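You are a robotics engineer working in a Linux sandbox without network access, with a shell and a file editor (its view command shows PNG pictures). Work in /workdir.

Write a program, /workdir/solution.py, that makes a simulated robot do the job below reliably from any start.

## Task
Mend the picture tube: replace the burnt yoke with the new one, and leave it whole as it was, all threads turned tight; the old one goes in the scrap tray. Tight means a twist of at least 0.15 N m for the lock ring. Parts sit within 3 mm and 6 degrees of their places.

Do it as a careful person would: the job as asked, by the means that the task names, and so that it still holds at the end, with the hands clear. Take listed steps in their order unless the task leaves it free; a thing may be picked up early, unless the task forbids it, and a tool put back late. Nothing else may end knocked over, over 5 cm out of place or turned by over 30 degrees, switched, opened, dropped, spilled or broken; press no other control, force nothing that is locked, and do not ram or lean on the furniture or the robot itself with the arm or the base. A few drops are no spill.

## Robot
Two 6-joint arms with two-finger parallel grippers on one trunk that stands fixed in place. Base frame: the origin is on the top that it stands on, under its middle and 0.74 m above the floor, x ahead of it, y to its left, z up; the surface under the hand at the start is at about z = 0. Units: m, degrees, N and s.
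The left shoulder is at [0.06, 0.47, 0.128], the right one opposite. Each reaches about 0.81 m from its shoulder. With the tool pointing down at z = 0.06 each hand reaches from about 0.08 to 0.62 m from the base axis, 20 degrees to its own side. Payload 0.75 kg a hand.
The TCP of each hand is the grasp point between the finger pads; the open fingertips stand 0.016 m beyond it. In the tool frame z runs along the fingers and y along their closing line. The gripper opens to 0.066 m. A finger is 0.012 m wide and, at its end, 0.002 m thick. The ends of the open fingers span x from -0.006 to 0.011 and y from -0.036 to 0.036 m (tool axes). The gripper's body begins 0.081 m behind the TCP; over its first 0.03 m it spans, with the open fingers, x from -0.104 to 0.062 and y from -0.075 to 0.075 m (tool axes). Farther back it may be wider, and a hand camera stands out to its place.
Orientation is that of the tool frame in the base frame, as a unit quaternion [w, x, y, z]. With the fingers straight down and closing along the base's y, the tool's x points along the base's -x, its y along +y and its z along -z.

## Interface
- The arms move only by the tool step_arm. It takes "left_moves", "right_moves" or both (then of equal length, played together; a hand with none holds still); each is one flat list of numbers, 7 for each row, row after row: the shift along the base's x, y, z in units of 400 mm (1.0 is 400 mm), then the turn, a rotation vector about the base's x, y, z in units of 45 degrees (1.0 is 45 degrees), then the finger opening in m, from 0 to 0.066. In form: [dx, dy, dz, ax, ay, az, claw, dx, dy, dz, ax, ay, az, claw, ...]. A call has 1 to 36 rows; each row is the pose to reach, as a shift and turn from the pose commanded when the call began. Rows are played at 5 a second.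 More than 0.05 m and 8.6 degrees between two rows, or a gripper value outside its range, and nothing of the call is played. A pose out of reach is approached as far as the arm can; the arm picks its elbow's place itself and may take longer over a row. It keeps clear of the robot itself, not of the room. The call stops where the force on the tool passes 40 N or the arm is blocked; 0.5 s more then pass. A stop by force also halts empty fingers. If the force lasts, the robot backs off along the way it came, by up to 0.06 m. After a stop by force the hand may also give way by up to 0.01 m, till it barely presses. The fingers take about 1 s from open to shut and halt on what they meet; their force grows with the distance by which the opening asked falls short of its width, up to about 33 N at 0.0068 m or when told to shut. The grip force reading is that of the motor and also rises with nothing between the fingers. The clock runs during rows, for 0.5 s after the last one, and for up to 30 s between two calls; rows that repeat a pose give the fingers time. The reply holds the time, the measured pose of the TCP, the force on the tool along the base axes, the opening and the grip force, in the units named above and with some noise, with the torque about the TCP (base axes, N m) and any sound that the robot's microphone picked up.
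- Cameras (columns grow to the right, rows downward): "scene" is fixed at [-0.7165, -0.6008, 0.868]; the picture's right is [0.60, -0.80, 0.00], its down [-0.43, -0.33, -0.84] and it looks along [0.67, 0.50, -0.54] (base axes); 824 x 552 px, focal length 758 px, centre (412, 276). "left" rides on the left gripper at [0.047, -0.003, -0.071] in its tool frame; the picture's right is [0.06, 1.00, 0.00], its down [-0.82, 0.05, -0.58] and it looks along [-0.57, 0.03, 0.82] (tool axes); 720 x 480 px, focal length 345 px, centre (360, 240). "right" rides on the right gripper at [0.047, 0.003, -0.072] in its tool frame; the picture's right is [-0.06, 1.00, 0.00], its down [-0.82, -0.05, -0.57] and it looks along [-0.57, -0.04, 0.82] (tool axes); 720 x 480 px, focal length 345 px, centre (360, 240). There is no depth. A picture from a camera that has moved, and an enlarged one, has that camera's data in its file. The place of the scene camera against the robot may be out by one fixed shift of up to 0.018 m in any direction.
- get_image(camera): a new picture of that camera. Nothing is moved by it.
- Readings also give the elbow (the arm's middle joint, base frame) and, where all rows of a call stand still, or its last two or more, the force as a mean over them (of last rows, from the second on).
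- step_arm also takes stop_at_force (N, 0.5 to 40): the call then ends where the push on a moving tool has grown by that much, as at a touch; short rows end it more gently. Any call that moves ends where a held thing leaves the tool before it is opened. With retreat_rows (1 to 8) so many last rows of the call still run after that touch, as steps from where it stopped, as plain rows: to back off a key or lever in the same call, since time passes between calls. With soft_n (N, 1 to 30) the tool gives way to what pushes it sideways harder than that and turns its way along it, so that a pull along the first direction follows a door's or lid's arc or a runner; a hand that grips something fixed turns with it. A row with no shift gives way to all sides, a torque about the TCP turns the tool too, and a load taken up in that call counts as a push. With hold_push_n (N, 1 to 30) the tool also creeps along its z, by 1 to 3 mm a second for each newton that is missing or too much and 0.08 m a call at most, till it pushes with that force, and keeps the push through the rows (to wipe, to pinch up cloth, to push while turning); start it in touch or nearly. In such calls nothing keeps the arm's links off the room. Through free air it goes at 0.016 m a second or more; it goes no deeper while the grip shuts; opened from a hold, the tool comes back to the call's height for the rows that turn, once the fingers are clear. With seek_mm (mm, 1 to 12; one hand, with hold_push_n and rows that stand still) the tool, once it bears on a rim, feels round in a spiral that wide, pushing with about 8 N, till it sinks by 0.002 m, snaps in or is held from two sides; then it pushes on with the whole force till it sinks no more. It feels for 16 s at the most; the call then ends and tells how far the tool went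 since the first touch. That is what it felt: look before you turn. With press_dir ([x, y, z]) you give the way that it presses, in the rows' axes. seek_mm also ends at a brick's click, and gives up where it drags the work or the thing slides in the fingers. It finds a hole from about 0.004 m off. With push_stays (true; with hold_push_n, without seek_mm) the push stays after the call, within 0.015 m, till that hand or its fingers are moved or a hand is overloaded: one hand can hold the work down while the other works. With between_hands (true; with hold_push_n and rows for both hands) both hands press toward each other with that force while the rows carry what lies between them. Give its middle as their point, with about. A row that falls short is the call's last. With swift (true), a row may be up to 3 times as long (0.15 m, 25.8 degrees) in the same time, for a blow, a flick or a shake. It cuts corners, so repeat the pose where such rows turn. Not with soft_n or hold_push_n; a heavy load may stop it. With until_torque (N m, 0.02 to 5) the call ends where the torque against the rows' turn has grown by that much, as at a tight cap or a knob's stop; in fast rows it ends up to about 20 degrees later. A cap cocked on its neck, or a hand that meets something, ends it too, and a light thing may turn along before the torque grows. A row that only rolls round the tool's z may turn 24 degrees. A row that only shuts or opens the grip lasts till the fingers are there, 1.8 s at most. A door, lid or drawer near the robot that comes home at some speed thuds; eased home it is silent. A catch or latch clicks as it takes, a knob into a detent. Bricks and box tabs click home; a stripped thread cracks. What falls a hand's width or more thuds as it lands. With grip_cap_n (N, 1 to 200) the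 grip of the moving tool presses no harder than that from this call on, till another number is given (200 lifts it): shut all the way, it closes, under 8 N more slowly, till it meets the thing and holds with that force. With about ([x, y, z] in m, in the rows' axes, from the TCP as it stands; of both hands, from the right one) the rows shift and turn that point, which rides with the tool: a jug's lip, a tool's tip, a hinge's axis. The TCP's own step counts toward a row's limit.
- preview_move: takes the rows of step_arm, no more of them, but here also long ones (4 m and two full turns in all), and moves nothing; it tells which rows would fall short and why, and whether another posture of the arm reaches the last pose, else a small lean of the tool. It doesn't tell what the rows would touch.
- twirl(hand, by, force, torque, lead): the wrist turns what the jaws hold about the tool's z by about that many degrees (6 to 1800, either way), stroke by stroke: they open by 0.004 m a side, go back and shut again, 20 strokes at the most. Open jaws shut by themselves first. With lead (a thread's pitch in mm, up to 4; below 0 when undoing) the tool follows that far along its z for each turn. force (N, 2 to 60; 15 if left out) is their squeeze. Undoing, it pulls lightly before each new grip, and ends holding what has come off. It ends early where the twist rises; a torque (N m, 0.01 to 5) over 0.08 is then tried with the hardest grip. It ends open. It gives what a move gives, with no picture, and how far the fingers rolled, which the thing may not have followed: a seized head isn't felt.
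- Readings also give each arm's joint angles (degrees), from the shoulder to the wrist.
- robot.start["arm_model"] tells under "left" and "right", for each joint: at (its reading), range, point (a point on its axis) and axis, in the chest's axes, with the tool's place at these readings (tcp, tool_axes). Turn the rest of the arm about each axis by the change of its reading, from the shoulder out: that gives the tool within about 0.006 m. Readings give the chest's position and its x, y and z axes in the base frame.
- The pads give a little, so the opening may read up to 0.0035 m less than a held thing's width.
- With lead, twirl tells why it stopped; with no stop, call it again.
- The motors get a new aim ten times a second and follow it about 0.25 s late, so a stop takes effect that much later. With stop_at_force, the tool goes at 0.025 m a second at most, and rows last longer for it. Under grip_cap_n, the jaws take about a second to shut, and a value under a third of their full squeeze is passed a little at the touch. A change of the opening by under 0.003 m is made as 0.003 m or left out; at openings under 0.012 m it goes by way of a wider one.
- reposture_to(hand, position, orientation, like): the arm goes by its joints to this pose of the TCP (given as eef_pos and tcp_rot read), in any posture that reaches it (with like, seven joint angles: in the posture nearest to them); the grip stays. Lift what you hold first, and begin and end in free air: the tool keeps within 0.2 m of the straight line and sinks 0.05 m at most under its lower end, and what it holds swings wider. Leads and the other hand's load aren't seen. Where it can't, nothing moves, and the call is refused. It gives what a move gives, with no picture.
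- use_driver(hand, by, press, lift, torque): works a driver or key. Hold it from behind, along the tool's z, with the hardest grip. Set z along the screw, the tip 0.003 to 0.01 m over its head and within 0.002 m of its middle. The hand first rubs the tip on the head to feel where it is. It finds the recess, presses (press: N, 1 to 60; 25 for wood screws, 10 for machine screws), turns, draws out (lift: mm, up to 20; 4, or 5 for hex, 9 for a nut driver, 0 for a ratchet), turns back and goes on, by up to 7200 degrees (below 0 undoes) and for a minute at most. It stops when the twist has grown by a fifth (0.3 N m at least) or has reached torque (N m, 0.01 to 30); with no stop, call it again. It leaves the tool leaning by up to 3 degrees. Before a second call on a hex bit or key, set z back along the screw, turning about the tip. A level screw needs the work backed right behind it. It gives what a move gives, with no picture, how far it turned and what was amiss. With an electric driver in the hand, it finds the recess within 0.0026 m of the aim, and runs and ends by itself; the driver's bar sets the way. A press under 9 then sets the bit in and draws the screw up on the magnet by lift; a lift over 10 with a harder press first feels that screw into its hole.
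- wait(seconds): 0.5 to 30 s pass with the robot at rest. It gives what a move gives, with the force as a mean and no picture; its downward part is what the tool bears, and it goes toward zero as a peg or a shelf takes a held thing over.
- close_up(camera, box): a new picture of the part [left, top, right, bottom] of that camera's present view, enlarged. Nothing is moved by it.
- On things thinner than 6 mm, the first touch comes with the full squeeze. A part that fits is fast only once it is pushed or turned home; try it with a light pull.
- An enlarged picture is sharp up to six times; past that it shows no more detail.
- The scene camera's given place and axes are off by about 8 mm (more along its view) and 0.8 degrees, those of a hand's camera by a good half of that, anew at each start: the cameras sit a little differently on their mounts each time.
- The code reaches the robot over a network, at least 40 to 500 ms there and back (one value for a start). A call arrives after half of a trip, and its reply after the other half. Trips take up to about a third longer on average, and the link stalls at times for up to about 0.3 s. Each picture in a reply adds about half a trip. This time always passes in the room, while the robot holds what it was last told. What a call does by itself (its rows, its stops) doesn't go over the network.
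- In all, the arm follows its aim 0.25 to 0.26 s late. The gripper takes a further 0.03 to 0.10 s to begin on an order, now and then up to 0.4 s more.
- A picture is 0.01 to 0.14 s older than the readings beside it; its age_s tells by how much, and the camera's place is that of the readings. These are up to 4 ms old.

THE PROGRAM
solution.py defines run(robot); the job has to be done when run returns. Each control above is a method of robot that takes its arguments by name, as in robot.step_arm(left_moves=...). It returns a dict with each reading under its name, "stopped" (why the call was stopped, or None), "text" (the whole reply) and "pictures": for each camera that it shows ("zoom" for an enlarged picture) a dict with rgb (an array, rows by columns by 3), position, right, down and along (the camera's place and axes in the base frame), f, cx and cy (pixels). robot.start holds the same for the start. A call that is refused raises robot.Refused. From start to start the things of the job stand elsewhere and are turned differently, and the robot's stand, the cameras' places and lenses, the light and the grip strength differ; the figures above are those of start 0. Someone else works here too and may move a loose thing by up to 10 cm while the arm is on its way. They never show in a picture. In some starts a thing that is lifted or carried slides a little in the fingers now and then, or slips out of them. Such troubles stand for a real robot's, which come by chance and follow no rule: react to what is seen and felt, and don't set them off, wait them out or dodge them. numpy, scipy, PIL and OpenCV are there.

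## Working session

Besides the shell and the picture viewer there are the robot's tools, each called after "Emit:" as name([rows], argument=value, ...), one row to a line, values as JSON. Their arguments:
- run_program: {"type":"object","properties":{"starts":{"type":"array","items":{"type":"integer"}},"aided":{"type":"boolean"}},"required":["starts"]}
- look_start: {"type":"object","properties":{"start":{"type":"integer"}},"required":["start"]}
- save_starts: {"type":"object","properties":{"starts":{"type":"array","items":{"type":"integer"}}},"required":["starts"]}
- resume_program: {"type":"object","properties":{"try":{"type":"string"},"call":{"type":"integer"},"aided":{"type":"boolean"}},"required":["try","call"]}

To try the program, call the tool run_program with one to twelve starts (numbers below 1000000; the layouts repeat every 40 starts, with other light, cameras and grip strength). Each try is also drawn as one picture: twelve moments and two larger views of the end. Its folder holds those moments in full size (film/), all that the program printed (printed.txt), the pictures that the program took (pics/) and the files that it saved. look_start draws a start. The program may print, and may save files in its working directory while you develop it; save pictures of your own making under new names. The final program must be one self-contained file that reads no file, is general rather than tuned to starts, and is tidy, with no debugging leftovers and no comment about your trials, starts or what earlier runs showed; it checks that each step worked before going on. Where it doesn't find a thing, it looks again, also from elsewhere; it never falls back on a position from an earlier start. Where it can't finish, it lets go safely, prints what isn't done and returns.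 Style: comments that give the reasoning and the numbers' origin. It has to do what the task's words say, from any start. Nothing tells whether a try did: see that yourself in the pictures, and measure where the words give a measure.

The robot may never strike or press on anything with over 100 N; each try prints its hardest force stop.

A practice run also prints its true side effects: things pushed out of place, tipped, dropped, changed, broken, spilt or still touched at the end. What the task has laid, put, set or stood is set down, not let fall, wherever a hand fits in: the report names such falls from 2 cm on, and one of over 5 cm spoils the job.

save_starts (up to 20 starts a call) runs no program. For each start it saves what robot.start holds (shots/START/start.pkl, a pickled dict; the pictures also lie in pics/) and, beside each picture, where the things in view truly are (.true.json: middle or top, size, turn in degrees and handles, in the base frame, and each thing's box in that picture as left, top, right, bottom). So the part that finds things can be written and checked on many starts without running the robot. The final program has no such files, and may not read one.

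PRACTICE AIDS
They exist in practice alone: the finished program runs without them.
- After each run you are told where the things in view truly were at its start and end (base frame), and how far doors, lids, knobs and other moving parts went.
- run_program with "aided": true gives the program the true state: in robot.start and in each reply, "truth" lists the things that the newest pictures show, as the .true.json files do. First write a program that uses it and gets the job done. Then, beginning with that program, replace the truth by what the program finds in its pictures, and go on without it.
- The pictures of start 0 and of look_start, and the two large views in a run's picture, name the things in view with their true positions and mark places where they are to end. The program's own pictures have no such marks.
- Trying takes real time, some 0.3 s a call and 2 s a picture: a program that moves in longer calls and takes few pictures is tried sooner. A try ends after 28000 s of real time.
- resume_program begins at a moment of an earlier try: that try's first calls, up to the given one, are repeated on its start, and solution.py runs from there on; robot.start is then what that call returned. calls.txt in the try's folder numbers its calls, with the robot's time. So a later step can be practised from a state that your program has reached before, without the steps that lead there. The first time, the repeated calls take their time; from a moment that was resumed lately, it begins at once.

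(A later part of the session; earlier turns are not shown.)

```bash
cd /workdir; ls; ls runs | tail -20; wc -l src/*.py; cat my/build.sh; nproc; free -g
```

```text
__pycache__
my
pics
runs
shots
solution.py
src
start0
025_start22
025_start3
025_start36
025_start4
025_start5
025_start6
025_start7
025_start8
026_start0
026_start1
026_start11
026_start15
026_start22
026_start3
026_start36
026_start4
026_start5
026_start6
026_start7
026_start8
    54 src/dev.py
   113 src/p1_geom.py
   105 src/p2_parts.py
   299 src/p3_vis.py
   406 src/p4_arm.py
   115 src/p5_table.py
   819 src/p6_job.py
    51 src/x1.py
    22 src/x2.py
    54 src/x3.py
     6 src/x4.py
    25 src/x5.py
    60 src/x6.py
  2129 total
cd /workdir; cat src/p1_geom.py src/p2_parts.py src/p3_vis.py src/p4_arm.py src/p5_table.py src/p6_job.py src/dev.py $1 > solution.py; python3 -m py_compile solution.py
2
               total        used        free      shared  buff/cache   available
Mem:               3           0           3           0           0           3
Swap:              0           0           0
```

```bash
cd /workdir; cat src/p1_geom.py src/p2_parts.py src/p3_vis.py
```

```text
import copy
from collections import namedtuple
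from contextlib import suppress
from itertools import chain

import cv2
import numpy as np
from scipy.optimize import least_squares
from scipy.spatial import ConvexHull
from scipy.spatial.transform import Rotation

MM = 0.001
inv, norm = np.linalg.inv, np.linalg.norm


class Trouble(Exception):
    """The job cannot go on."""


class Mishap(Trouble):
    """A step went wrong in a way that a fresh look and a new try can mend."""


# ---------------------------------------------------------------- geometry

def turn(vector_deg):
    return Rotation.from_rotvec(vector_deg, degrees=True).as_matrix()


def turn_of(R):
    return Rotation.from_matrix(R).as_rotvec(degrees=True)


def frame(p=(0, 0, 0), R=np.eye(3)):
    T = np.eye(4)
    T[:3, :3], T[:3, 3] = R, p
    return T


def upright(p=(0, 0, 0), yaw=0):
    return frame(p, turn([0, 0, yaw]))


def raised(T, mm):
    return frame([0, 0, mm * MM]) @ T


def about(point, R):
    return frame(point - R @ point, R)


def apply(T, points):
    return np.asarray(points) @ T[:3, :3].T + T[:3, 3]


def at_height(T, z):
    return frame([T[0, 3], T[1, 3], z], T[:3, :3])


def toward(deg):
    return np.array([np.cos(np.radians(deg)), np.sin(np.radians(deg)), 0])


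def yaw_of(T):
    return np.degrees(np.arctan2(T[1, 0] - T[0, 1], T[0, 0] + T[1, 1]))


def tilt_of(T):
    return np.degrees(np.arccos(np.clip(T[2, 2], -1, 1)))


def wrap(deg, period=360):
    return (deg + period / 2) % period - period / 2


def gap(A, B):
    """Shift (m) and turn (degrees) that lead from pose B to pose A."""
    return np.r_[A[:3, 3] - B[:3, 3], turn_of(A[:3, :3] @ B[:3, :3].T)]


def straight(A, B, steps):
    """Poses that lead evenly from A to B, without A itself."""
    way = gap(B, A)
    return [frame(A[:3, 3] + share * way[:3], turn(share * way[3:]) @ A[:3, :3]) for share in np.arange(1, steps + 1) / steps]


def disc(radius, z, sides=48):
    a = np.arange(sides) * 2 * np.pi / sides
    return np.column_stack([radius * np.cos(a), radius * np.sin(a), np.full(sides, z)]) * MM


def drum(radius, z0, z1, top_radius=None, sides=48):
    return np.vstack([disc(radius, z0, sides), disc(top_radius or radius, z1, sides)])


def box(x0, x1, y0, y1, z0, z1):
    return np.array([[x, y, z] for x in (x0, x1) for y in (y0, y1) for z in (z0, z1)]) * MM


def screen_outline(a, b, power, z):
    """A superellipse, the shape of the tube's rim."""
    unit = disc(1, 0, 64)[:, :2] / MM
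    unit /= np.sum(np.abs(unit) ** power, axis=1, keepdims=True) ** (1 / power)
    return np.column_stack([unit * [a, b], np.full(len(unit), z)]) * MM


def placed(model, T):
    return [(apply(T, points), tone) for points, tone in model]


def solids(model, T):
    return [apply(T, points) for points, _ in model]


# ---------------------------------------------------------------- the things

# A model is a list of convex solids from the bottom up, each with the tone that sets it off from what is
# behind it (None: it only hides things). Sizes are in mm, measured in pictures. Every part has its foot
# at z = 0 and sits on the tube unturned, the tabs along x and the yellow terminals toward -y.

class Part:
    def __init__(self, name, model, seat, symmetry, cues, grips=(), marks=(), body=None, waists=(), patch=None):
        self.name, self.model, self.symmetry = name, model, symmetry
        self.seat = seat      # height of its foot on the tube
        self.cues = cues      # (tone, circle on the part, circle beside it), each circle as (radius, height)
        self.patch = patch or cues[:1]  # the cue that shows however it lies
        self.marks = marks    # the solids that tell how it is turned
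        self.grips = grips    # (height of the fingertips, width there, headings of the hand), the best first
        self.body = body      # its model without the marks, good for a view from any side
        self.waists = waists  # (height, width, headings, mm off centre) for a grip from any side; the last if it is upside down
        points = np.vstack([p for p, _ in model]) / MM
        self.height, self.radius = points[:, 2].max(), norm(points[:, :2], axis=1).max()
        self.middle = np.array([0, 0, self.height / 2 * MM])


ANY_HEADING = range(0, 360, 15)
FLATS = range(15, 360, 30)


def magnet_ring(colour, seat):
    model = [(box(17, 24.8, -3.6, 3.6, 2.4, 5.5), colour), (box(-24.8, -17, -3.6, 3.6, 2.4, 5.5), colour),
             (drum(18.9, 0, 8), colour)]
    return Part(colour + ' ring', model, seat, 180, [(colour, (15, 8), (29, 4))], [(3.5, 37, (0, 180))], marks=(0, 1),
                body=model[2:], waists=[(4, 37, ANY_HEADING, 0)])


def yoke(name, base, flange, cues, plastic, winding):
    # The terminal block's top is its only face that shows yellow from every side.
    model = [base, (box(-9.8, 9.8, -25.2, -20.4, 20, 34.9), None), (box(-9.8, 9.8, -25.2, -20.4, 34.9, 35), 'yellow'),
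             (drum(21.5, 35.2, 38), flange[0]), (disc(15, 44), flange[1]), (disc(10.85, 44), 'black')]
    body = [(drum(28, 0, 4.5), plastic), (np.vstack([drum(27.6, 4.5, 9, 26), disc(20.6, 15)]), winding),
            (drum(20.6, 15, 35.2), winding), (drum(21.5, 35.2, 38), plastic), (drum(15, 38, 44), plastic)]
    # By the flange, clear of the terminal block, or else by the collar, which leaves less room for error in height.
    grips = [(31, 43, [*range(60, 121, 15), *range(240, 301, 15)]), (40, 30, ANY_HEADING)]
    return Part(name, model, 85, 360, cues, grips, marks=(2,), body=body,
                waists=[(36, 43, ANY_HEADING, 0), (2, 56, ANY_HEADING, 0)], patch=[(winding, (10, 22), (42, 22))])


BURNT_YOKE = yoke('burnt yoke', (drum(28, 0, 5), 'dark'), ('dark wood', 'light'), [('dark', (17, 38), (42, 10))], 'dark', 'dark')
NEW_YOKE = yoke('new yoke', (drum(27.6, 5, 33, 16), 'copper'), ('light', 'bright'),
                [('copper', (24, 8), (38, 0)), ('black', (6, 44), (15, 44))], 'bright white', 'copper black')
RINGS = [magnet_ring('red', 129), magnet_ring('green', 137), magnet_ring('blue', 145)]
# The lock ring is pale and glossy: lighter than the table in one place and darker in the next.
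PRISM = [(disc(11, 0, 12), 'bright dim'), (drum(17.5, 0, 12, sides=12), 'bright dim grey'), (disc(11, 12, 12), 'bright dim')]
LOCK_RING = Part('lock ring', PRISM[1:], 153, 30, [('grey', (14, 12), (27, 6))], [(4.5, 33.5, FLATS)],
                 body=PRISM, waists=[(6, 33.5, FLATS, 0)])
PLATE = (box(-23, 23, -23, 23, 11.4, 13), 'green')
HEAT_SINK_TOP = (box(-13, 13, -11, 15, 23.9, 24), 'light')
BOARD = Part('neck board', [(drum(13, 0, 11), None), PLATE, (box(-5.8, 5.8, -21.9, -16.3, 13, 16.2), 'yellow'), HEAT_SINK_TOP],
             174, 360, [('green', (20, 13), (37, 13)), ('green', (20, 13), (6, 24))], [(15.5, 27, (90, 270))], marks=(2,),
             body=[(drum(13, 0, 11.4), 'white'), PLATE, (box(-15, 15, -15, 15, 13, 23.8), None), HEAT_SINK_TOP],
             # It has no rest between upside down and tilted by 46 degrees. Held near one edge, it can be tipped that far.
             waists=[(12.2, 46, range(0, 360, 90), 0), (12.2, 46, range(0, 360, 90), 15)])
TRAY = Part('scrap tray', [(box(-64.3, 64.3, -57.6, 57.6, 0, 30), 'red')], None, 180, [('red', (45, 15), (95, 15))])
TRAY_FLOOR = 4
TRAY_SHELL = ([box(-64.3, 64.3, -57.6, 57.6, 0, TRAY_FLOOR)]
              + [box(60 * side, 64.3 * side, -57.6, 57.6, 0, 30) for side in (-1, 1)]
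              + [box(-64.3, 64.3, 53 * side, 57.6 * side, 0, 30) for side in (-1, 1)])

STAND = ([(box(-100, 100, -85.2, 85.2, 0, 10), 'wood')]
         + [(apply(upright([75 * x * MM, 61 * y * MM, 0], 45 * x * y), box(-12, 12, -7, 7, 10, 40)), None)
            for x in (-1, 1) for y in (-1, 1)]
         + [(np.vstack([screen_outline(71.25, 56.2, 5.26, 42), disc(30, 85)]), 'dark')])
NECK_TOP = 184


def neck_above(z):
    """The glass from this height up, with the pin base and its key."""
    return [(np.vstack([drum(10.4, z, 169.6), disc(8, 174)]), None),
            (np.vstack([drum(6.85, 174, 181.7), disc(4.5, NECK_TOP)]), 'black'),
            (box(-1.8, 1.8, -8.5, -6, 174, 180.6), 'white')]


def tube_model(parts, unsure=None):
    """The tube with these parts on it. A part that may not sit right only hides things."""
    model = STAND + [(points, None if part is unsure else tone)
                     for part in parts for points, tone in placed(part.model, raised(np.eye(4), part.seat))]
    return model if BOARD in parts else model + neck_above(max([85] + [p.seat + p.height for p in parts]))


def lowest(part, T):
    return np.vstack(solids(part.body, T))[:, 2].min()


def resting(part, T):
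    """A part turned as in pose T, with its middle over the origin and its lowest point at z = 0."""
    return frame([*-apply(T, part.middle)[:2], -lowest(part, T)]) @ T


def turned_over(part, T):
    return T @ about(part.middle, turn([180, 0, 0]))


REVERSIBLE = [*RINGS, LOCK_RING]  # they look the same upside down
OLD_STACK = [BURNT_YOKE, *RINGS, LOCK_RING, BOARD]
NEW_STACK = [NEW_YOKE, *RINGS, LOCK_RING, BOARD]
TUBE = Part('picture tube', tube_model(OLD_STACK), None, 360, [('dark', (45, 55), (135, 0)), ('wood', (84, 10), (135, 0))],
            marks=[k for k, (_, tone) in enumerate(tube_model(OLD_STACK)) if tone == 'yellow'])

# ---------------------------------------------------------------- seeing

# How much a colour is of a tone, from the logarithms of red, green and blue, so that the light's
# strength drops out. Each is scaled to grow by about 1 across a clear edge of that tone.
TONES = {
    'red': lambda r, g, b: (r - np.maximum(g, b)) / 0.4,
    'green': lambda r, g, b: (g - np.maximum(r, b)) / 0.2,
    'blue': lambda r, g, b: (b - np.maximum(r, g)) / 0.3,
    'yellow': lambda r, g, b: (np.minimum(r, g) - b + g / 2) / 0.5,
    'copper': lambda r, g, b: (r - g) / 0.3,
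    'wood': lambda r, g, b: (r - b) / 0.15,
    'grey': lambda r, g, b: np.maximum(0.25 - np.abs(b - r - 0.25), -0.4) / 0.08,  # cooler than the table, but not blue
    'white': lambda r, g, b: np.minimum(np.minimum(r, g), b) / 0.25,
    'bright': lambda r, g, b: (r + g + b) / 3 / 0.1,
    'light': lambda r, g, b: (r + g + b) / 3 / 0.3,
    'dim': lambda r, g, b: -(r + g + b) / 3 / 0.1,
    'dark': lambda r, g, b: -(r + g + b) / 3 / 0.4,
    'black': lambda r, g, b: -(r + g + b) / 3 / 0.6,
}


def contrast(inner, outer, tones):
    """From 0 to 1, how much more the inner colours than the outer ones are of (any one of) these tones."""
    inner, outer = (np.moveaxis(np.log(rgb + 10), -1, 0) for rgb in (inner, outer))
    return np.clip(np.max([TONES[tone](*inner) - TONES[tone](*outer) for tone in tones.split()], axis=0), 0, 1)


class View:
    """A picture, the pose of its camera, and the solids (fingers, a held part) that hide some of it."""

    def __init__(self, picture, pose=None, cover=()):
        self.rgb = cv2.GaussianBlur(picture['rgb'].astype(np.float32), (0, 0), 0.8)
        self.pose, self.cover = pose, list(cover)
        self.f = picture['f']
        self.centre = np.array([picture['cx'], picture['cy']]) - 0.5
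        self.size = np.array(self.rgb.shape[1::-1])

    def behind(self, solids):
        """The same view with more in the way."""
        view = copy.copy(self)
        view.cover = self.cover + list(solids)
        return view

    def project(self, points, pose=None):
        pose = self.pose if pose is None else pose
        q = (np.asarray(points) - pose[:3, 3]) @ pose[:3, :3]
        return self.f * q[..., :2] / np.maximum(q[..., 2:], 0.005) + self.centre

    def inside(self, pixels):
        return np.all((pixels > 4) & (pixels < self.size - 5), axis=-1)

    def pick(self, image, pixels):
        ij = np.clip(np.round(pixels), 0, self.size - 1).astype(int)
        return image[ij[..., 1], ij[..., 0]]

    def silhouette(self, solids, margin=0, mask=None):
        mask = np.zeros(self.size[::-1], np.uint8) if mask is None else mask
        for points in solids:
            hull = cv2.convexHull(np.round(np.clip(self.project(points), -5000, 5000)).astype(np.int32))
            cv2.fillConvexPoly(mask, hull, 1)
            if margin:
                cv2.polylines(mask, [hull], True, 1, 2 * margin + 1)
        return mask


def outline(view, model, T):
    """Points on the visible outlines of a model's solids: (solid's number, model points, normals in the picture)."""
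    hidden = view.silhouette(view.cover, 2)
    solids = placed(model, T)
    for k in reversed(range(len(model))):
        points, tone = model[k]
        if tone:
            pixels = view.project(solids[k][0])
            a = cv2.convexHull(pixels.astype(np.float32), returnPoints=False)[:, 0]
            b = np.roll(a, -1)
            side = pixels[b] - pixels[a]
            length = norm(side, axis=1) + 1e-9
            ends = np.cumsum(length)
            along = np.arange(1, ends[-1], np.clip(ends[-1] / 60, 2, 6))
            e = np.searchsorted(ends, along)
            share = 1 - (ends[e] - along) / length[e]
            P = points[a[e]] + (points[b[e]] - points[a[e]]) * share[:, None]
            N = np.column_stack([side[e, 1], -side[e, 0]]) / length[e, None]
            at = view.project(apply(T, P))
            # There is no edge where a solid lies in front of another of its own tone.
            alike = view.silhouette([p for p, t in solids[:k] if t == tone])
            seen = view.inside(at) & (view.pick(hidden, at) == 0) & (view.pick(alike, at + 1.5 * N) == 0)
            if seen.any():
                yield k, P[seen], N[seen]
        view.silhouette([solids[k][0]], 2, hidden)


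def find_edges(view, pixels, normals, tone, reach):
    """Along each normal, the nearest clear edge that has the tone on its inner side: (offsets, clearness)."""
    s = np.arange(-np.ceil(reach) - 3, np.ceil(reach) + 4)
    grid = (pixels[:, None] + normals[:, None] * s[:, None]).astype(np.float32)
    rgb = cv2.remap(view.rgb, grid[..., 0], grid[..., 1], cv2.INTER_LINEAR, borderMode=cv2.BORDER_REPLICATE)
    slope = norm(rgb[:, 2:] - rgb[:, :-2], axis=2) / 2
    mid = slope[:, 1:-1]
    clear = (mid >= slope[:, :-2]) * (mid >= slope[:, 2:]) * mid / (mid + 3)
    clear *= contrast(rgb[:, :-4], rgb[:, 4:], tone)
    best = np.argmax(clear * np.exp(-0.5 * (s[2:-2] / (1.2 * reach)) ** 2), axis=1)
    rows = np.arange(len(best))
    before, top, after = (slope[rows, best + k] for k in range(3))
    between = np.clip(0.5 * (before - after) / np.minimum(before - 2 * top + after, -1e-6), -0.5, 0.5)
    return s[2:-2][best] + between, clear[rows, best]


class Match:
    """A model fitted to a view's edges, starting at pose T, which is trusted to sd_mm and sd_deg.

    The search narrows through the given reaches (pixels). The result is the pose, and the outline
    points that found their edge.
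    """

    def __init__(self, view, model, T, sd_mm, sd_deg, reaches=(10, 6, 4, 2.5), pivot=None):
        self.view, self.pose, self.share, self.hits = view, T, 0.0, np.zeros(len(model), int)
        self.tried = np.zeros(len(model), int)
        prior = 1 / np.r_[np.broadcast_to(sd_mm, 3) * MM, np.broadcast_to(sd_deg, 3)] ** 2
        pivot = T[:3, 3] if pivot is None else pivot
        x = np.zeros(6)

        def moved(x):
            return frame(x[:3]) @ about(pivot, turn(x[3:])) @ T

        for reach in reaches:
            found = []
            for k, P, N in outline(view, model, moved(x)):
                at = view.project(apply(moved(x), P))
                offset, clear = find_edges(view, at, N, model[k][1], reach)
                found.append((np.full(len(P), k), P, N, at + N * offset[:, None], clear))
            if not found:
                return
            solid, self.points, self.normals, self.edges, clear = map(np.concatenate, zip(*found))
            for scale in (reach / 2, reach / 3, reach / 4):
                r = self.misses(moved(x))
                J = np.column_stack([(self.misses(moved(x + d)) - r) / 1e-5 for d in np.eye(6) * 1e-5])
                w = clear * (clear > 0.2) / (1 + (r / scale) ** 2) ** 2 / max(2.0, scale) ** 2
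                x -= np.linalg.solve(J.T @ (J * w[:, None]) + np.diag(prior), J.T @ (w * r) + prior * x)
        self.pose = moved(x)
        # An edge counts within 1.5 pixels, or within the 0.5 mm to which the models are true.
        distance = norm(apply(self.pose, self.points) - view.pose[:3, 3], axis=1)
        good = (np.abs(self.misses(self.pose)) < np.maximum(1.5, 0.5 * MM * view.f / distance)) & (clear > 0.3)
        self.points, self.normals, self.edges = self.points[good], self.normals[good], self.edges[good]
        self.share = good.mean()
        self.tried = np.bincount(solid, minlength=len(model))
        self.hits = np.bincount(solid[good], minlength=len(model))

    def misses(self, T, camera=None):
        return np.sum((self.view.project(apply(T, self.points), camera) - self.edges) * self.normals, axis=1)


def level(T):
    return upright(T[:3, 3], yaw_of(T))


def narrowing(view, T, mm):
    """Reaches for a Match that may begin this far off."""
    first = max(4, mm * MM * view.f / norm(T[:3, 3] - view.pose[:3, 3]))
    return np.geomspace(first, 2.5, int(np.log(first / 2.5) / 0.45) + 2)


def best_of(matches):
    return max(matches, key=lambda match: match.hits.sum() * match.share, default=None)


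def shows_turn(match, part):
    marks = list(part.marks)
    return match.share > 0.6 and (not marks or match.hits[marks].sum() >= max(5, 0.55 * match.tried[marks].sum()))


def convincing(match, part):
    """A part's marks must show, unless three other outlines do: a yoke's terminal block is often out of sight."""
    outlines = np.sum(match.hits > np.maximum(8, 0.7 * match.tried))
    return match.hits.sum() > 20 and (shows_turn(match, part) or (match.share > 0.7 and outlines >= 3))


def slid(view, model, T, mm):
    """T slid level, by up to so much, to where the model's outlines have the most contrast: (from 0 to 1, pose)."""
    steps = np.linspace(-mm, mm, 2 * int(mm / 2) + 1) * MM
    shifts = np.array([[x, y, 0] for x in steps for y in steps])
    across = max(2, 1.5 * MM * view.f / norm(T[:3, 3] - view.pose[:3, 3]))
    scores = [np.zeros((len(shifts), 1))]
    for k, P, N in outline(view, model, T):
        at, step = view.project(apply(T, P[::2]) + shifts[:, None]), across * N[::2]
        scores.append(contrast(view.pick(view.rgb, at - step), view.pick(view.rgb, at + step), model[k][1]))
    scores = np.hstack(scores).mean(axis=1)
    return scores.max(), frame(shifts[scores.argmax()]) @ T


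def match_standing(view, part, T, mm=14):
    """Fit a part that stands upright within so many mm of pose T; if it is not turned as T says, try every turn."""
    def fit(T):
        return Match(view, part.model, T, (4, 4, 2), (0.7, 0.7, 10), narrowing(view, T, 4))

    match = fit(slid(view, part.model, T, mm)[1])
    if not (shows_turn(match, part) and match.share > 0.8):
        # Steps of 15 degrees move a tab or terminal by no more than the search reaches.
        turns = [slid(view, part.model, T @ upright(yaw=yaw), mm) for yaw in np.arange(0, part.symmetry, min(15, part.symmetry / 3))]
        matches = [fit(T) for _, T in sorted(turns, key=lambda turned: -turned[0])[:6]]
        match = best_of(m for m in matches if shows_turn(m, part)) or best_of([match] + matches)
    return match if convincing(match, part) else None


def likely_places(view, cues, z, around, radius):
    """Where a thing may stand with its foot at height z, by its colours alone: the best few, as (score, place)."""
    size = cues[0][2][0] * MM
    steps = np.arange(-radius, radius, max(3 * MM, size / 10))
    grid = np.stack(np.meshgrid(around[0] + steps, around[1] + steps, z), axis=-1)[:, :, 0]
    hidden = view.silhouette(view.cover, 2)
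    score = 0
    for tone, inner, outer in cues:
        a, b = (view.project(grid[:, :, None] + disc(*circle, 12)) for circle in (inner, outer))
        seen = view.inside(a) & view.inside(b) & (view.pick(hidden, a) == 0) & (view.pick(hidden, b) == 0)
        hits = contrast(view.pick(view.rgb, a), view.pick(view.rgb, b), tone) * seen
        score = score + hits.sum(axis=-1) / np.maximum(seen.sum(axis=-1), 9) / len(cues)
    score = cv2.GaussianBlur(score, (0, 0), 1)
    places = []
    while len(places) < 4 and score.max() > 0.15:
        places.append((score.max(), grid[np.unravel_index(score.argmax(), score.shape)]))
        score[norm(grid - places[-1][1], axis=-1) < 0.8 * size] = 0
    return places


def search(view, part, around, radius):
    """Matches of a part that stands upright within a radius of a place, the best first."""
    matches = [match_standing(view, part, frame(p)) for score, p in likely_places(view, part.cues, 0.0, around, radius) if score > 0.4]
    return sorted(filter(None, matches), key=lambda match: -match.share)


def facing(view, part, T):
    """A part's body with its solids in the order in which they hide each other in this view."""
    eye = apply(inv(T), view.pose[:3, 3])[2]
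    return sorted(part.body, key=lambda solid: -abs(solid[0][:, 2].mean() - eye))


def match_lying(view, part, T, mm=4, deg=8):
    """Fit a part that lies anyhow within so many mm and degrees of pose T."""
    body = facing(view, part, T)
    T = slid(view, body, T, mm)[1]
    return Match(view, body, T, 4, deg, narrowing(view, T, 4), apply(T, part.middle))


def search_lying(views, part, place):
    """The pose of a part that lies anyhow near a place. One outline fits several poses; a second view tells them apart."""
    first, second = views
    places = [p for cues in (part.patch, part.cues) for _, p in likely_places(first, cues, place[2], place, 0.04)[:1]] or [place]
    places = places if norm(places[0] - places[-1]) > 0.012 else places[:1]
    tilts = range(0, 91 if part in REVERSIBLE else 181, 15)
    poses = [upright(p, yaw) @ resting(part, frame(R=turn([tilt, 0, 0]))) for p in places for tilt in tilts for yaw in ANY_HEADING]
    ranked = sorted((slid(first, facing(first, part, T), T, 18) for T in poses), key=lambda found: -found[0])
    pairs = []
    for _, T in ranked[:16]:
        one = match_lying(first, part, T, 0)
        pairs.append((one, match_lying(second, part, one.pose, 4, 2)))
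    one, two = max(pairs, key=lambda pair: sum(match.hits.sum() * match.share for match in pair))
    log('    lying', part.name, '%.2f %.2f' % (one.share, two.share), one.hits, two.hits, 'tilt %.0f' % tilt_of(two.pose), (apply(two.pose, part.middle) * 1e3).round())  #DEV
    # A yoke's solids are much alike in tone, so fewer of their outlines show.
    least = 0.55 if part in (BURNT_YOKE, NEW_YOKE) else 0.7
    both_fit = min(one.share, two.share) > least and one.share + two.share > 2 * least + 0.15
    return two.pose if both_fit and one.hits.sum() + two.hits.sum() > 65 else None


def search_tube(view):
    """Match the whole tube with a camera that may still be 6 degrees out: first its stand, then its turn."""
    places = [p for score, p in likely_places(view, TUBE.cues, 0.0, view.pose[:3, 3], 0.6)[:2] if score > 0.4]
    stand = best_of(Match(view, STAND, upright(p, yaw), 25, (3, 3, 15), narrowing(view, frame(p), 45))
                    for p in places for yaw in range(0, 180, 30))
    match = stand and best_of(Match(view, TUBE.model, stand.pose @ upright(yaw=yaw), 8, 3, narrowing(view, stand.pose, mm))
                              for yaw in range(0, 360, 90) for mm in (8, 20))
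    return match if match and match.share > 0.7 and shows_turn(match, TUBE) else None


def bare_table(view, samples):
    """Mask of the pixels that show bare table: smooth stretches of its colour that hold one of the sample points."""
    logs = np.log(cv2.GaussianBlur(view.rgb, (0, 0), 1.2) + 10)
    slope = norm(np.concatenate(np.gradient(logs, axis=(0, 1)), axis=2), axis=2)
    # Shadows fade by under 2 % a pixel; outlines, print and the table's edge are steeper.
    smooth = (slope < 0.035) & (view.silhouette(view.cover, 2) == 0) & (view.rgb.min(axis=2) > 50)
    pixels = view.project(samples)
    pixels = pixels[view.inside(pixels) & view.pick(smooth, pixels)]
    if len(pixels) < 5:
        return np.zeros_like(smooth)

    def stretches(mask):
        _, labels = cv2.connectedComponents(cv2.erode(mask.astype(np.uint8), np.ones((3, 3))), connectivity=4)
        counts = np.bincount(view.pick(labels, pixels), minlength=labels.max() + 1)
        return (counts >= 3)[labels] & (labels > 0)

    # The table is warmer in colour than the floor and the leaflet, but not where the picture is burnt out.
    warmth = logs[..., :2].mean(axis=2) - logs[..., 2]
    glare = np.clip((view.rgb.max(axis=2) - 235) / 15, 0, 1)
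    plain = stretches(smooth) & (glare == 0)
    if plain.sum() > 500:
        off = warmth - np.percentile(warmth[plain], 65)
        smooth &= (off < 0.08) & (off > -0.075 - 0.2 * glare)
    return cv2.dilate(stretches(smooth).astype(np.uint8), np.ones((5, 5))) > 0
```

```bash
cd /workdir; cat src/p4_arm.py
```

```text
# ---------------------------------------------------------------- the arms

DOWN = frame(R=np.diag([-1.0, 1.0, -1.0]))  # the tool with its fingers straight down, the camera looking along x
TIPS = 16                                   # mm by which the fingertips stand beyond the TCP
WIDE_OPEN = 0.066
TRAVEL_Z = 0.34                             # a yoke hanging from the fingers then clears the 0.27 m high leaflet
FARTHEST = 0.555                            # from the shoulder, for a hand that points straight down and carries a part
BACKMOST = -0.11                            # the hand goes no farther back: that part of the room has not been looked at
JOINTS = [0, 1, 3, 4, 5, 6]                 # the third of the seven listed joints does not move

# A finger, in mm from its inner face in the tool frame: the tip that stands out in the hand's picture,
# the part that adjoins it, and a generous hull of the whole.
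FINGER_TIP = [[8.15, 0, 15.8], [8.15, 1.5, 15.8], [-1.8, 0, 15.8], [14.2, 15.1, -14.55], [-12.6, 2.9, -14.55]]
FINGER_ROOT = [[14.2, 15.1, -14.55], [-12.6, 2.9, -14.55], [12.2, 13, -11.5], [-11.6, 2.9, -11.5],
               [-12.6, 2.9, -25], [14.2, 15.1, -25]]
FINGER = [[8.2, 0, 16], [8.2, 2, 16], [-1.8, 0, 16], [17, 22, -30], [-22, 4, -45], [20, 3, -30],
          [20, 40, -50], [-20, 30, -50]]


def both_fingers(shape, opening):
    return [(np.array(shape) * MM + [0, opening / 2, 0]) * [1, side, 1] for side in (-1, 1)]


def hand(p, heading):
    """The tool pointing down at p. The heading is the way that its camera looks."""
    return upright(p, heading) @ DOWN


def heading_of(T):
    return yaw_of(T @ DOWN)


def leaning(deg):
    """The tool pointing down, but leaning about the fingers' closing line. Above 0 its camera's side is the lower."""
    return DOWN @ frame(R=turn([0, -deg, 0]))


def lean_of(T):
    return tilt_of(T @ DOWN)


def drawn_back(T, mm):
    return T @ frame([0, 0, -mm * MM])


class Arm:
    """One arm. Poses given to it and told by it are true ones: the readings corrected by `calibrate`."""

    def __init__(self, robot, side):
        self.robot, self.side = robot, side
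        model = robot.start['arm_model'][side]
        chest = frame(robot.start['chest position'], np.transpose(robot.start['chest axes']))
        self.points = apply(chest, np.array(model['point'])[JOINTS])
        axes = np.array(model['axis'])[JOINTS] @ chest[:3, :3].T
        self.axes = axes / norm(axes, axis=1, keepdims=True)
        self.zero = np.array(model['at'])[JOINTS]
        self.tool = chest @ frame(model['tcp'], Rotation.from_matrix(np.transpose(model['tool_axes'])).as_matrix())
        self.lengths = norm(np.diff([*self.points[[1, 2, 4]], self.tool[:3, 3]], axis=0), axis=1)  # upper arm, forearm, hand
        self.offsets, self.shift, self.wobble = np.zeros(6), np.zeros(3), np.eye(4)
        # Friction and weight keep a joint this many degrees behind its aim, when it has moved up or down.
        # These are measured at half reach; `follow` learns them anew all the time.
        self.lag_up = np.array([0.1, -0.1, 0.0, 0.3, 0.45, 0.2])
        self.lag_down = np.array([-0.2, -1.8, -0.8, -0.1, -0.25, -0.3])
        self.read(robot.start)
        self.aim, self.aim_known, self.claw = self.tcp, False, WIDE_OPEN  # what was last commanded
        picture = robot.start['pictures'][side]
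        axes = np.column_stack([picture['right'], picture['down'], picture['along']])
        self.mount = inv(self.tcp) @ frame(picture['position'], Rotation.from_matrix(axes).as_matrix())
        self.tube = None                   # the tube's pose as this arm has it
        self.load, self.held = None, DOWN  # the part in the fingers, and its pose in the tool frame
        self.width = 0                     # the opening with which they took it
        self.balked = False                # it has touched something on its way down to the table

    def read(self, reply):
        w, x, y, z = reply[self.side + '_tcp_rot']
        self.tcp = frame(reply[self.side + '_eef_pos'], Rotation.from_quat([x, y, z, w]).as_matrix())
        # The pose is read more finely than the joint angles are.
        self.joints = self.inverse(self.tcp, np.array(reply[self.side + '_joint angles'])[JOINTS], steps=2)
        self.force = np.array(reply[self.side + '_force'])
        self.torque = np.array(reply[self.side + '_torque'])
        self.opening = reply[self.side + '_gripper_width']
        self.stopped, self.text = reply['stopped'], reply['text']

    # -------- kinematics

    def forward(self, joints):
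        """The tool's pose as the readings have it, and its change per degree of each joint."""
        T, axes, points = np.eye(4), [], []
        for point, axis, R in zip(self.points, self.axes, turn(self.axes * (joints - self.zero)[:, None])):
            axes.append(T[:3, :3] @ axis)
            points.append(apply(T, point))
            T = T @ about(point, R)
        T = T @ self.tool
        return T, np.hstack([np.radians(np.cross(axes, T[:3, 3] - points)), axes]).T

    def inverse(self, T, joints, steps=25):
        for _ in range(steps):
            now, J = self.forward(joints)
            step = np.linalg.lstsq(J, gap(T, now), rcond=1e-5)[0]
            joints = joints + step / max(1, np.abs(step[:5]).max() / 15)
            if np.abs(step).max() < 1e-3:
                break
        return joints

    def pose_at(self, joints):
        return frame(self.shift) @ self.forward(joints + self.offsets)[0]

    def joints_at(self, T, near):
        return self.inverse(frame(-self.shift) @ T, near + self.offsets) - self.offsets

    @property
    def pose(self):
        return self.pose_at(self.joints)

    @property
    def shoulder(self):
        return self.points[1] + self.shift

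    def polar(self, p):
        """Distance and direction of a place from the shoulder."""
        dx, dy = p[:2] - self.shoulder[:2]
        return np.hypot(dx, dy), np.degrees(np.arctan2(dy, dx))

    def around(self, radius, direction, z):
        return np.r_[(self.shoulder + radius * toward(direction))[:2], z]

    def ceiling(self, radius):
        """How high the tool can point down at this distance.

        The elbow stays bent by 18 degrees, and the forearm rises by 29 degrees at most, which keeps
        the wrist 7 degrees from its end.
        """
        upper, fore, tool = self.lengths
        out, up, _ = fore * toward(29)
        by_elbow = np.sqrt(max((np.cos(np.radians(9)) * (upper + fore)) ** 2 - radius ** 2, 0))
        by_wrist = up + np.sqrt(max(upper ** 2 - (radius - out) ** 2, 0))
        return self.shoulder[2] + min(by_elbow, by_wrist) - tool

    def roll_for(self, T):
        """The wrist's roll, clockwise as seen from above, for a tool that points down."""
        return wrap(self.polar(T[:3, 3])[1] - heading_of(T))

    @property
    def roll(self):
        # The left arm counts its turns about the vertical the other way.
        return (self.joints[5] + self.offsets[5]) * np.sign(self.axes[0, 2])

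    def elbow_and_wrist(self, T):
        upper, fore, tool = self.lengths
        wrist = apply(T, [0, 0, -tool])
        way, span = wrist - self.shoulder, norm(wrist - self.shoulder)
        along = (upper ** 2 - fore ** 2 + span ** 2) / (2 * span)
        across = np.cross(way, toward(self.polar(wrist)[1] + 90)) * np.sqrt(max(upper ** 2 - along ** 2, 0))
        return self.shoulder + (way * along + across) / span, wrist

    def reaches(self, T):
        """Within the limits of `ceiling`, and without the wrist going straight or flipping over.

        The wrist rolls 175 degrees each way. Its offset may take 8 of these, and a sideways lean twice its own angle.
        """
        elbow, wrist = self.elbow_and_wrist(T)
        forearm = (wrist - elbow) / norm(wrist - elbow)
        radius, direction = self.polar(wrist)
        return (radius > 0.1 and T[0, 3] > BACKMOST and norm(wrist - self.shoulder) < 0.989 * self.lengths[:2].sum()
                and 25 < np.degrees(np.arccos(forearm @ T[:3, 2])) < 119.5
                and np.cross(forearm, T[:3, 2]) @ toward(direction + 90) > 0
                and abs(self.roll_for(T)) + 2 * max(lean_of(T) - 8, 0) < 166)

    def aloft(self, T):
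        """The pose above T in which to travel. Beyond 0.5 m the ceiling is too low for that."""
        radius, direction = self.polar(T[:3, 3])
        radius = min(radius, 0.5)
        return hand(self.around(radius, direction, min(TRAVEL_Z, self.ceiling(radius))), heading_of(T))

    # -------- moving

    def call(self, control, **arguments):
        try:
            self.read(getattr(self.robot, control)(**arguments))
        except self.robot.Refused as refusal:
            raise Mishap(f'a move was refused ({refusal})')

    def take_aim(self):
        """Rows count from the commanded pose, which no reading tells: command a known one.

        The robot changes that pose by itself at a stop, and wherever it holds the arm clear of its own body.
        """
        self.aim, self.aim_known = self.tcp, True
        x, y, z, w = Rotation.from_matrix(self.aim[:3, :3]).as_quat().tolist()
        with suppress(Mishap):  # refused close to the body; then the measured pose is the best guess
            self.call('reposture_to', hand=self.side, position=self.aim[:3, 3].tolist(), orientation=[w, x, y, z],
                      like=np.insert(self.joints, 2, 0).tolist())

    def play(self, aims, **options):
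        """Send commanded poses as rows, in as many calls as it takes, until done or stopped."""
        for first in range(0, len(aims), 36):
            rows = [np.r_[gap(T, self.aim) / [0.4, 0.4, 0.4, 45, 45, 45], self.claw] for T in aims[first:first + 36]]
            self.call('step_arm', **{self.side + '_moves': np.ravel(rows).tolist()}, **options)
            self.aim = self.tcp if self.stopped else aims[first + len(rows) - 1]
            self.aim_known &= not self.stopped
            if self.load and ('left the tool' in self.text or not self.holds()):
                raise Mishap(f'the {self.load.name} slipped out of the fingers')
            if self.stopped:
                return

    def follow(self, postures, learn=True):
        """Lead the joints through these postures, each aimed ahead by what friction holds it back."""
        if not self.aim_known:
            self.take_aim()
        lag = self.inverse(self.aim, self.joints) - self.joints
        aims, way, mark = [], np.zeros(6), self.joints
        for joints in postures:
            moving = np.abs(joints - mark) > 0.07  # less than this is the readings' noise
            way = np.where(moving, np.sign(joints - mark), way)
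            mark = np.where(moving, joints, mark)
            lag = np.select([way > 0, way < 0], [self.lag_up, self.lag_down], lag)
            aims.append(self.forward(joints + lag)[0])
        self.play(aims + aims[-1:])
        if self.stopped:
            raise Mishap(f'the {self.side} arm was stopped ({self.stopped})')
        miss = postures[-1] - self.joints
        log('      follow', len(postures), way.astype(int), 'miss', miss, 'lag', lag, 'F', self.force) if VERBOSE else 0  #DEV
        if np.abs(miss).max() > 7:
            # Far more than friction explains: the arm has held back, to keep clear of the trunk.
            self.aim_known = False
            raise Mishap(f'the {self.side} arm did not get through')
        if learn:
            self.lag_up = np.clip(self.lag_up + 0.55 * miss * (way > 0), -1.5, 2)
            self.lag_down = np.clip(self.lag_down + 0.55 * miss * (way < 0), -3.5, 0.8)

    def relax(self):
        """Stop pressing: aim so that each joint is in the middle of its friction. It then stays put when the fingers open."""
        if not self.aim_known:
            self.take_aim()
        self.play([self.forward(self.joints + (self.lag_up + self.lag_down) / 2)[0]] * 2)

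    def line(self, T, step_mm=10, learn=True):
        """Move in a straight line, by step_mm a row. Learn nothing of friction while touching things."""
        way = gap(T, self.pose)
        postures = [self.joints]
        for between in straight(self.pose, T, max(2, int(max(norm(way[:3]) / (step_mm * MM), norm(way[3:]) / 5)) + 1)):
            postures.append(self.joints_at(between, postures[-1]))
        self.follow(postures[1:], learn)

    def route(self, T, floor, lowest_z, bend):
        """Tool poses that lead from above here to above T, as low as `floor` allows, and what speaks against them.

        Without a bend the way is straight. With one it leads round the shoulder, and makes the change of
        reach late (above 1) or early (below 1).
        """
        (r0, a0), (r1, a1) = self.polar(self.pose[:3, 3]), self.polar(T[:3, 3])
        shares = np.linspace(0, 1, 60)
        if bend:
            radii, directions = r0 + (r1 - r0) * shares ** bend, a0 + (a1 - a0) * shares
        else:
            radii, directions = np.transpose([self.polar(p) for p in np.linspace(self.pose[:3, 3], T[:3, 3], len(shares))])
            if radii.min() < min(r0, r1, 0.19) - MM or np.abs(np.diff(directions)).max() > 90:
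                return None, np.inf
        radii = np.minimum(radii, FARTHEST)  # a leaning hand gets farther, but only at the ends of the way
        # The wrist never rolls the way across its end.
        rolls = np.linspace(self.roll + wrap(self.roll_for(self.pose) - self.roll), self.roll_for(T), len(shares))
        poses = [hand(self.around(r, a, 0), a - roll) for r, a, roll in zip(radii, directions, rolls)]
        needs = np.array([max(floor(P), min(self.pose[2, 3], T[2, 3])) for P in poses])
        limits = np.minimum([self.ceiling(radius) for radius in radii], TRAVEL_Z)
        cost = np.clip(needs - limits, 0, 0.1).sum() + np.clip(needs, lowest_z, TRAVEL_Z).mean() + 0.015 * (bend not in (0, 1))
        needs = np.clip(needs, lowest_z, TRAVEL_Z)
        needs[[0, -1]] = np.maximum(needs[[0, -1]], [self.pose[2, 3], T[2, 3]])
        # Climb and sink by no more than 3 to 1. A degree of roll counts as a millimetre.
        along = np.cumsum([0] + [norm(gap(B, A) * [1, 1, 1, MM, MM, MM]) for A, B in zip(poses, poses[1:])])
        heights = np.minimum(np.max(needs - 3 * np.abs(along - along[:, None]), axis=1), limits)
        return [at_height(P, z) for P, z in zip(poses, heights)], cost

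    def travel(self, T, floor, lowest_z):
        """Go to T: straight up, across, and straight down. `floor` tells how high the tool must be in each pose."""
        if not self.reaches(T):
            raise Mishap(f'the {self.side} arm does not reach the place')
        self.take_aim()
        across = min((self.route(T, floor, lowest_z, bend) for bend in (1, 0, 0.4, 2.5)), key=lambda route: route[1])[0]
        path = [self.joints]
        for P in straight(self.pose, across[0], 8) + across[1:] + straight(across[-1], T, 8):
            path.append(self.joints_at(P, path[-1]))
        path = np.array(path)
        poses = [self.forward(joints)[0] for joints in path]
        steps = np.array([gap(B, A) for A, B in zip(poses, poses[1:])])
        # 22 mm and 5.5 degrees a row leave room for the lag within step_arm's limits of 50 mm and 8.6 degrees.
        turns = np.maximum(norm(steps[:, 3:], axis=1), np.abs(np.diff(path[:, 5])) / 2)
        rows = np.r_[0, np.cumsum(np.maximum(norm(steps[:, :3], axis=1) / 0.022, turns / 5.5) + 1e-6)]
        at = np.linspace(0, rows[-1], int(rows[-1]) + 3)[1:]
        self.follow(np.column_stack([np.interp(at, rows, joint) for joint in path.T]))

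    def settle(self, T, within_mm=1.0):
        """Correct the last millimetres, in free air."""
        for _ in range(6):
            if self.force[2] > 12:  # friction alone reads as up to 5 N
                raise Mishap(f'the {self.side} hand has met something')
            miss = gap(T, self.pose)
            if norm(miss[:3] * [1, 1, 0.6]) < within_mm * MM and norm(miss[3:]) < within_mm:
                break
            self.line(T, 4)
        log('    settle', _, mmdeg(gap(T, self.pose)))  #DEV

    def feel(self, T, step_mm):
        """Go up or down to T in short steps, until something holds the tool back. Tells how many mm are left.

        The soft arm presses with only some 4 N for each millimetre that it stays behind. Friction alone
        reads as up to 5 N on the way down and 9 N on the way up. It may also stall a step or two, till
        its lag is learnt.
        """
        way = np.sign(T[2, 3] - self.pose[2, 3])
        lags, stalls = (self.lag_up, self.lag_down), 0
        while True:
            left = way * (T[2, 3] - self.pose[2, 3]) / MM
            step = min(step_mm, left)
            self.line(raised(T, way * (step - left)), 3)
            now = way * (T[2, 3] - self.pose[2, 3]) / MM
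            log('     feel %.1f->%.1f' % (left, now), mmdeg(gap(T, self.pose))[[0, 1, 3, 4, 5]], 'F', self.force) if VERBOSE else 0  #DEV
            stalls = stalls + 1 if left - now < 0.35 * step else 0
            if now < 1 or stalls > 2 or (left - now < 0.7 * step and -way * self.force[2] > (14 if way > 0 else 8)):
                log('    feel ends %.1f' % now, mmdeg(gap(T, self.pose))[[0, 1, 3, 4, 5]], 'F', self.force)  #DEV
                self.lag_up, self.lag_down = lags  # what a touch has taught is not friction
                return now

    def spin(self, deg, row_deg=20, **options):
        """Roll the wrist, anticlockwise as seen from above. A call's rows cannot tell more than half a turn."""
        while abs(deg) > 0.1:
            now = np.clip(deg, -150, 150)
            angles = np.linspace(0, -now, int(np.ceil(abs(now) / row_deg)) + 1)[1:]
            self.play([self.aim @ upright(yaw=angle) for angle in angles], **options)
            if self.stopped:
                return
            deg -= now

    def grip(self, opening):
        self.claw, self.load = float(opening), None
        self.play([self.aim] * 3)

    def holds(self):
        """Is the load still held as it was taken? The pads give by 3.5 mm at most."""
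        return self.opening > self.width - 4 * MM

    def is_empty(self):
        """No part is thinner than 8 mm."""
        return self.opening < 3 * MM

    def pause(self):
        self.call('wait', seconds=1)

    def heard_a_click(self):
        return any(sound in self.text for sound in ('snap', 'click'))

    # -------- seeing

    def look(self):
        view = View(self.robot.get_image(camera=self.side)['pictures'][self.side])
        view.joints, view.opening = self.joints, self.opening
        return self.place(view)

    def place(self, view):
        """Give a view its pose by what is now known of the arm."""
        tool = self.pose_at(view.joints)
        view.pose = tool @ self.wobble @ self.mount
        view.cover = [apply(tool, finger) for finger in both_fingers(FINGER, view.opening)]
        return view

    def find_fingers(self, views):
        """Correct the camera's place on the hand, which may be 15 mm out, by the fingers' outlines."""
        # Each pixel's brightest value in these views shows the dark fingers on a light ground. Lifting the
        # darkest values wipes out the edges within the fingers.
        view = copy.copy(views[0])
        view.rgb, view.cover = np.max([view.rgb for view in views], axis=0), []
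        view.rgb = np.maximum(view.rgb, 0.3 * np.percentile(view.rgb, 75))
        model = [(p, 'dark') for p in both_fingers(FINGER_TIP, view.opening)]
        model += [(p, None) for p in both_fingers(FINGER_ROOT, view.opening)]
        steps = np.array([-12, -4, 4, 12]) * MM
        best = best_of(Match(view, model, self.pose_at(view.joints) @ frame([x, y, z]), 8, 0.4, (35, 25, 15, 8, 4, 2.5))
                       for x in steps for y in steps for z in steps)
        log('fingers %.2f' % best.share, best.hits, mmdeg(gap(inv(best.pose) @ best.view.pose, self.mount)))  #DEV
        if best.share < 0.8:
            raise Trouble(f'the {self.side} camera does not show the fingers')
        self.mount = inv(best.pose) @ best.view.pose

    def calibrate(self, matches):
        """Find the joints' offsets and the tube's pose from matches of the tube, which stands upright at z = 0."""
        # What is to be expected: joint offsets (degrees), a shift (m), a turn of the camera about the
        # fingertips (degrees), and the error of the tube's place (m) and turn (degrees).
        spread = np.r_[1.5, 0.6, 0.6, 3, 3, 3, [6 * MM] * 3, [0.3] * 3, 0.05, 0.05, 10]
        guess = matches[0].pose

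        def misses(x):
            self.offsets, self.shift, wobble, (dx, dy, yaw) = np.split(x * spread, [6, 9, 12])
            self.wobble = about(np.array([0, 0, TIPS * MM]), turn(wobble))
            self.tube = upright([guess[0, 3] + dx, guess[1, 3] + dy, 0], yaw_of(guess) + yaw)
            return np.concatenate([match.misses(self.tube, self.pose_at(match.view.joints) @ self.wobble @ self.mount) / 2
                                   for match in matches] + [x])

        left = misses(least_squares(misses, np.zeros(len(spread)), loss='soft_l1').x)
        log('calibrate', len(matches), self.offsets, self.shift * 1e3, self.tube[:3, 3] * 1e3, '%.1f' % yaw_of(self.tube), 'px %.2f' % (2 * np.median(np.abs(left))))  #DEV
        return 2 * np.median(np.abs(left))

    def agree_on(self, tube):
        """Shift and turn this arm's frame so that it has the tube where the other arm has it."""
        tool = tube @ inv(self.tube) @ self.pose
        self.offsets[0] += wrap(yaw_of(tube) - yaw_of(self.tube)) * np.sign(self.axes[0, 2])
        self.shift, self.tube = self.shift + tool[:3, 3] - self.pose[:3, 3], tube
```

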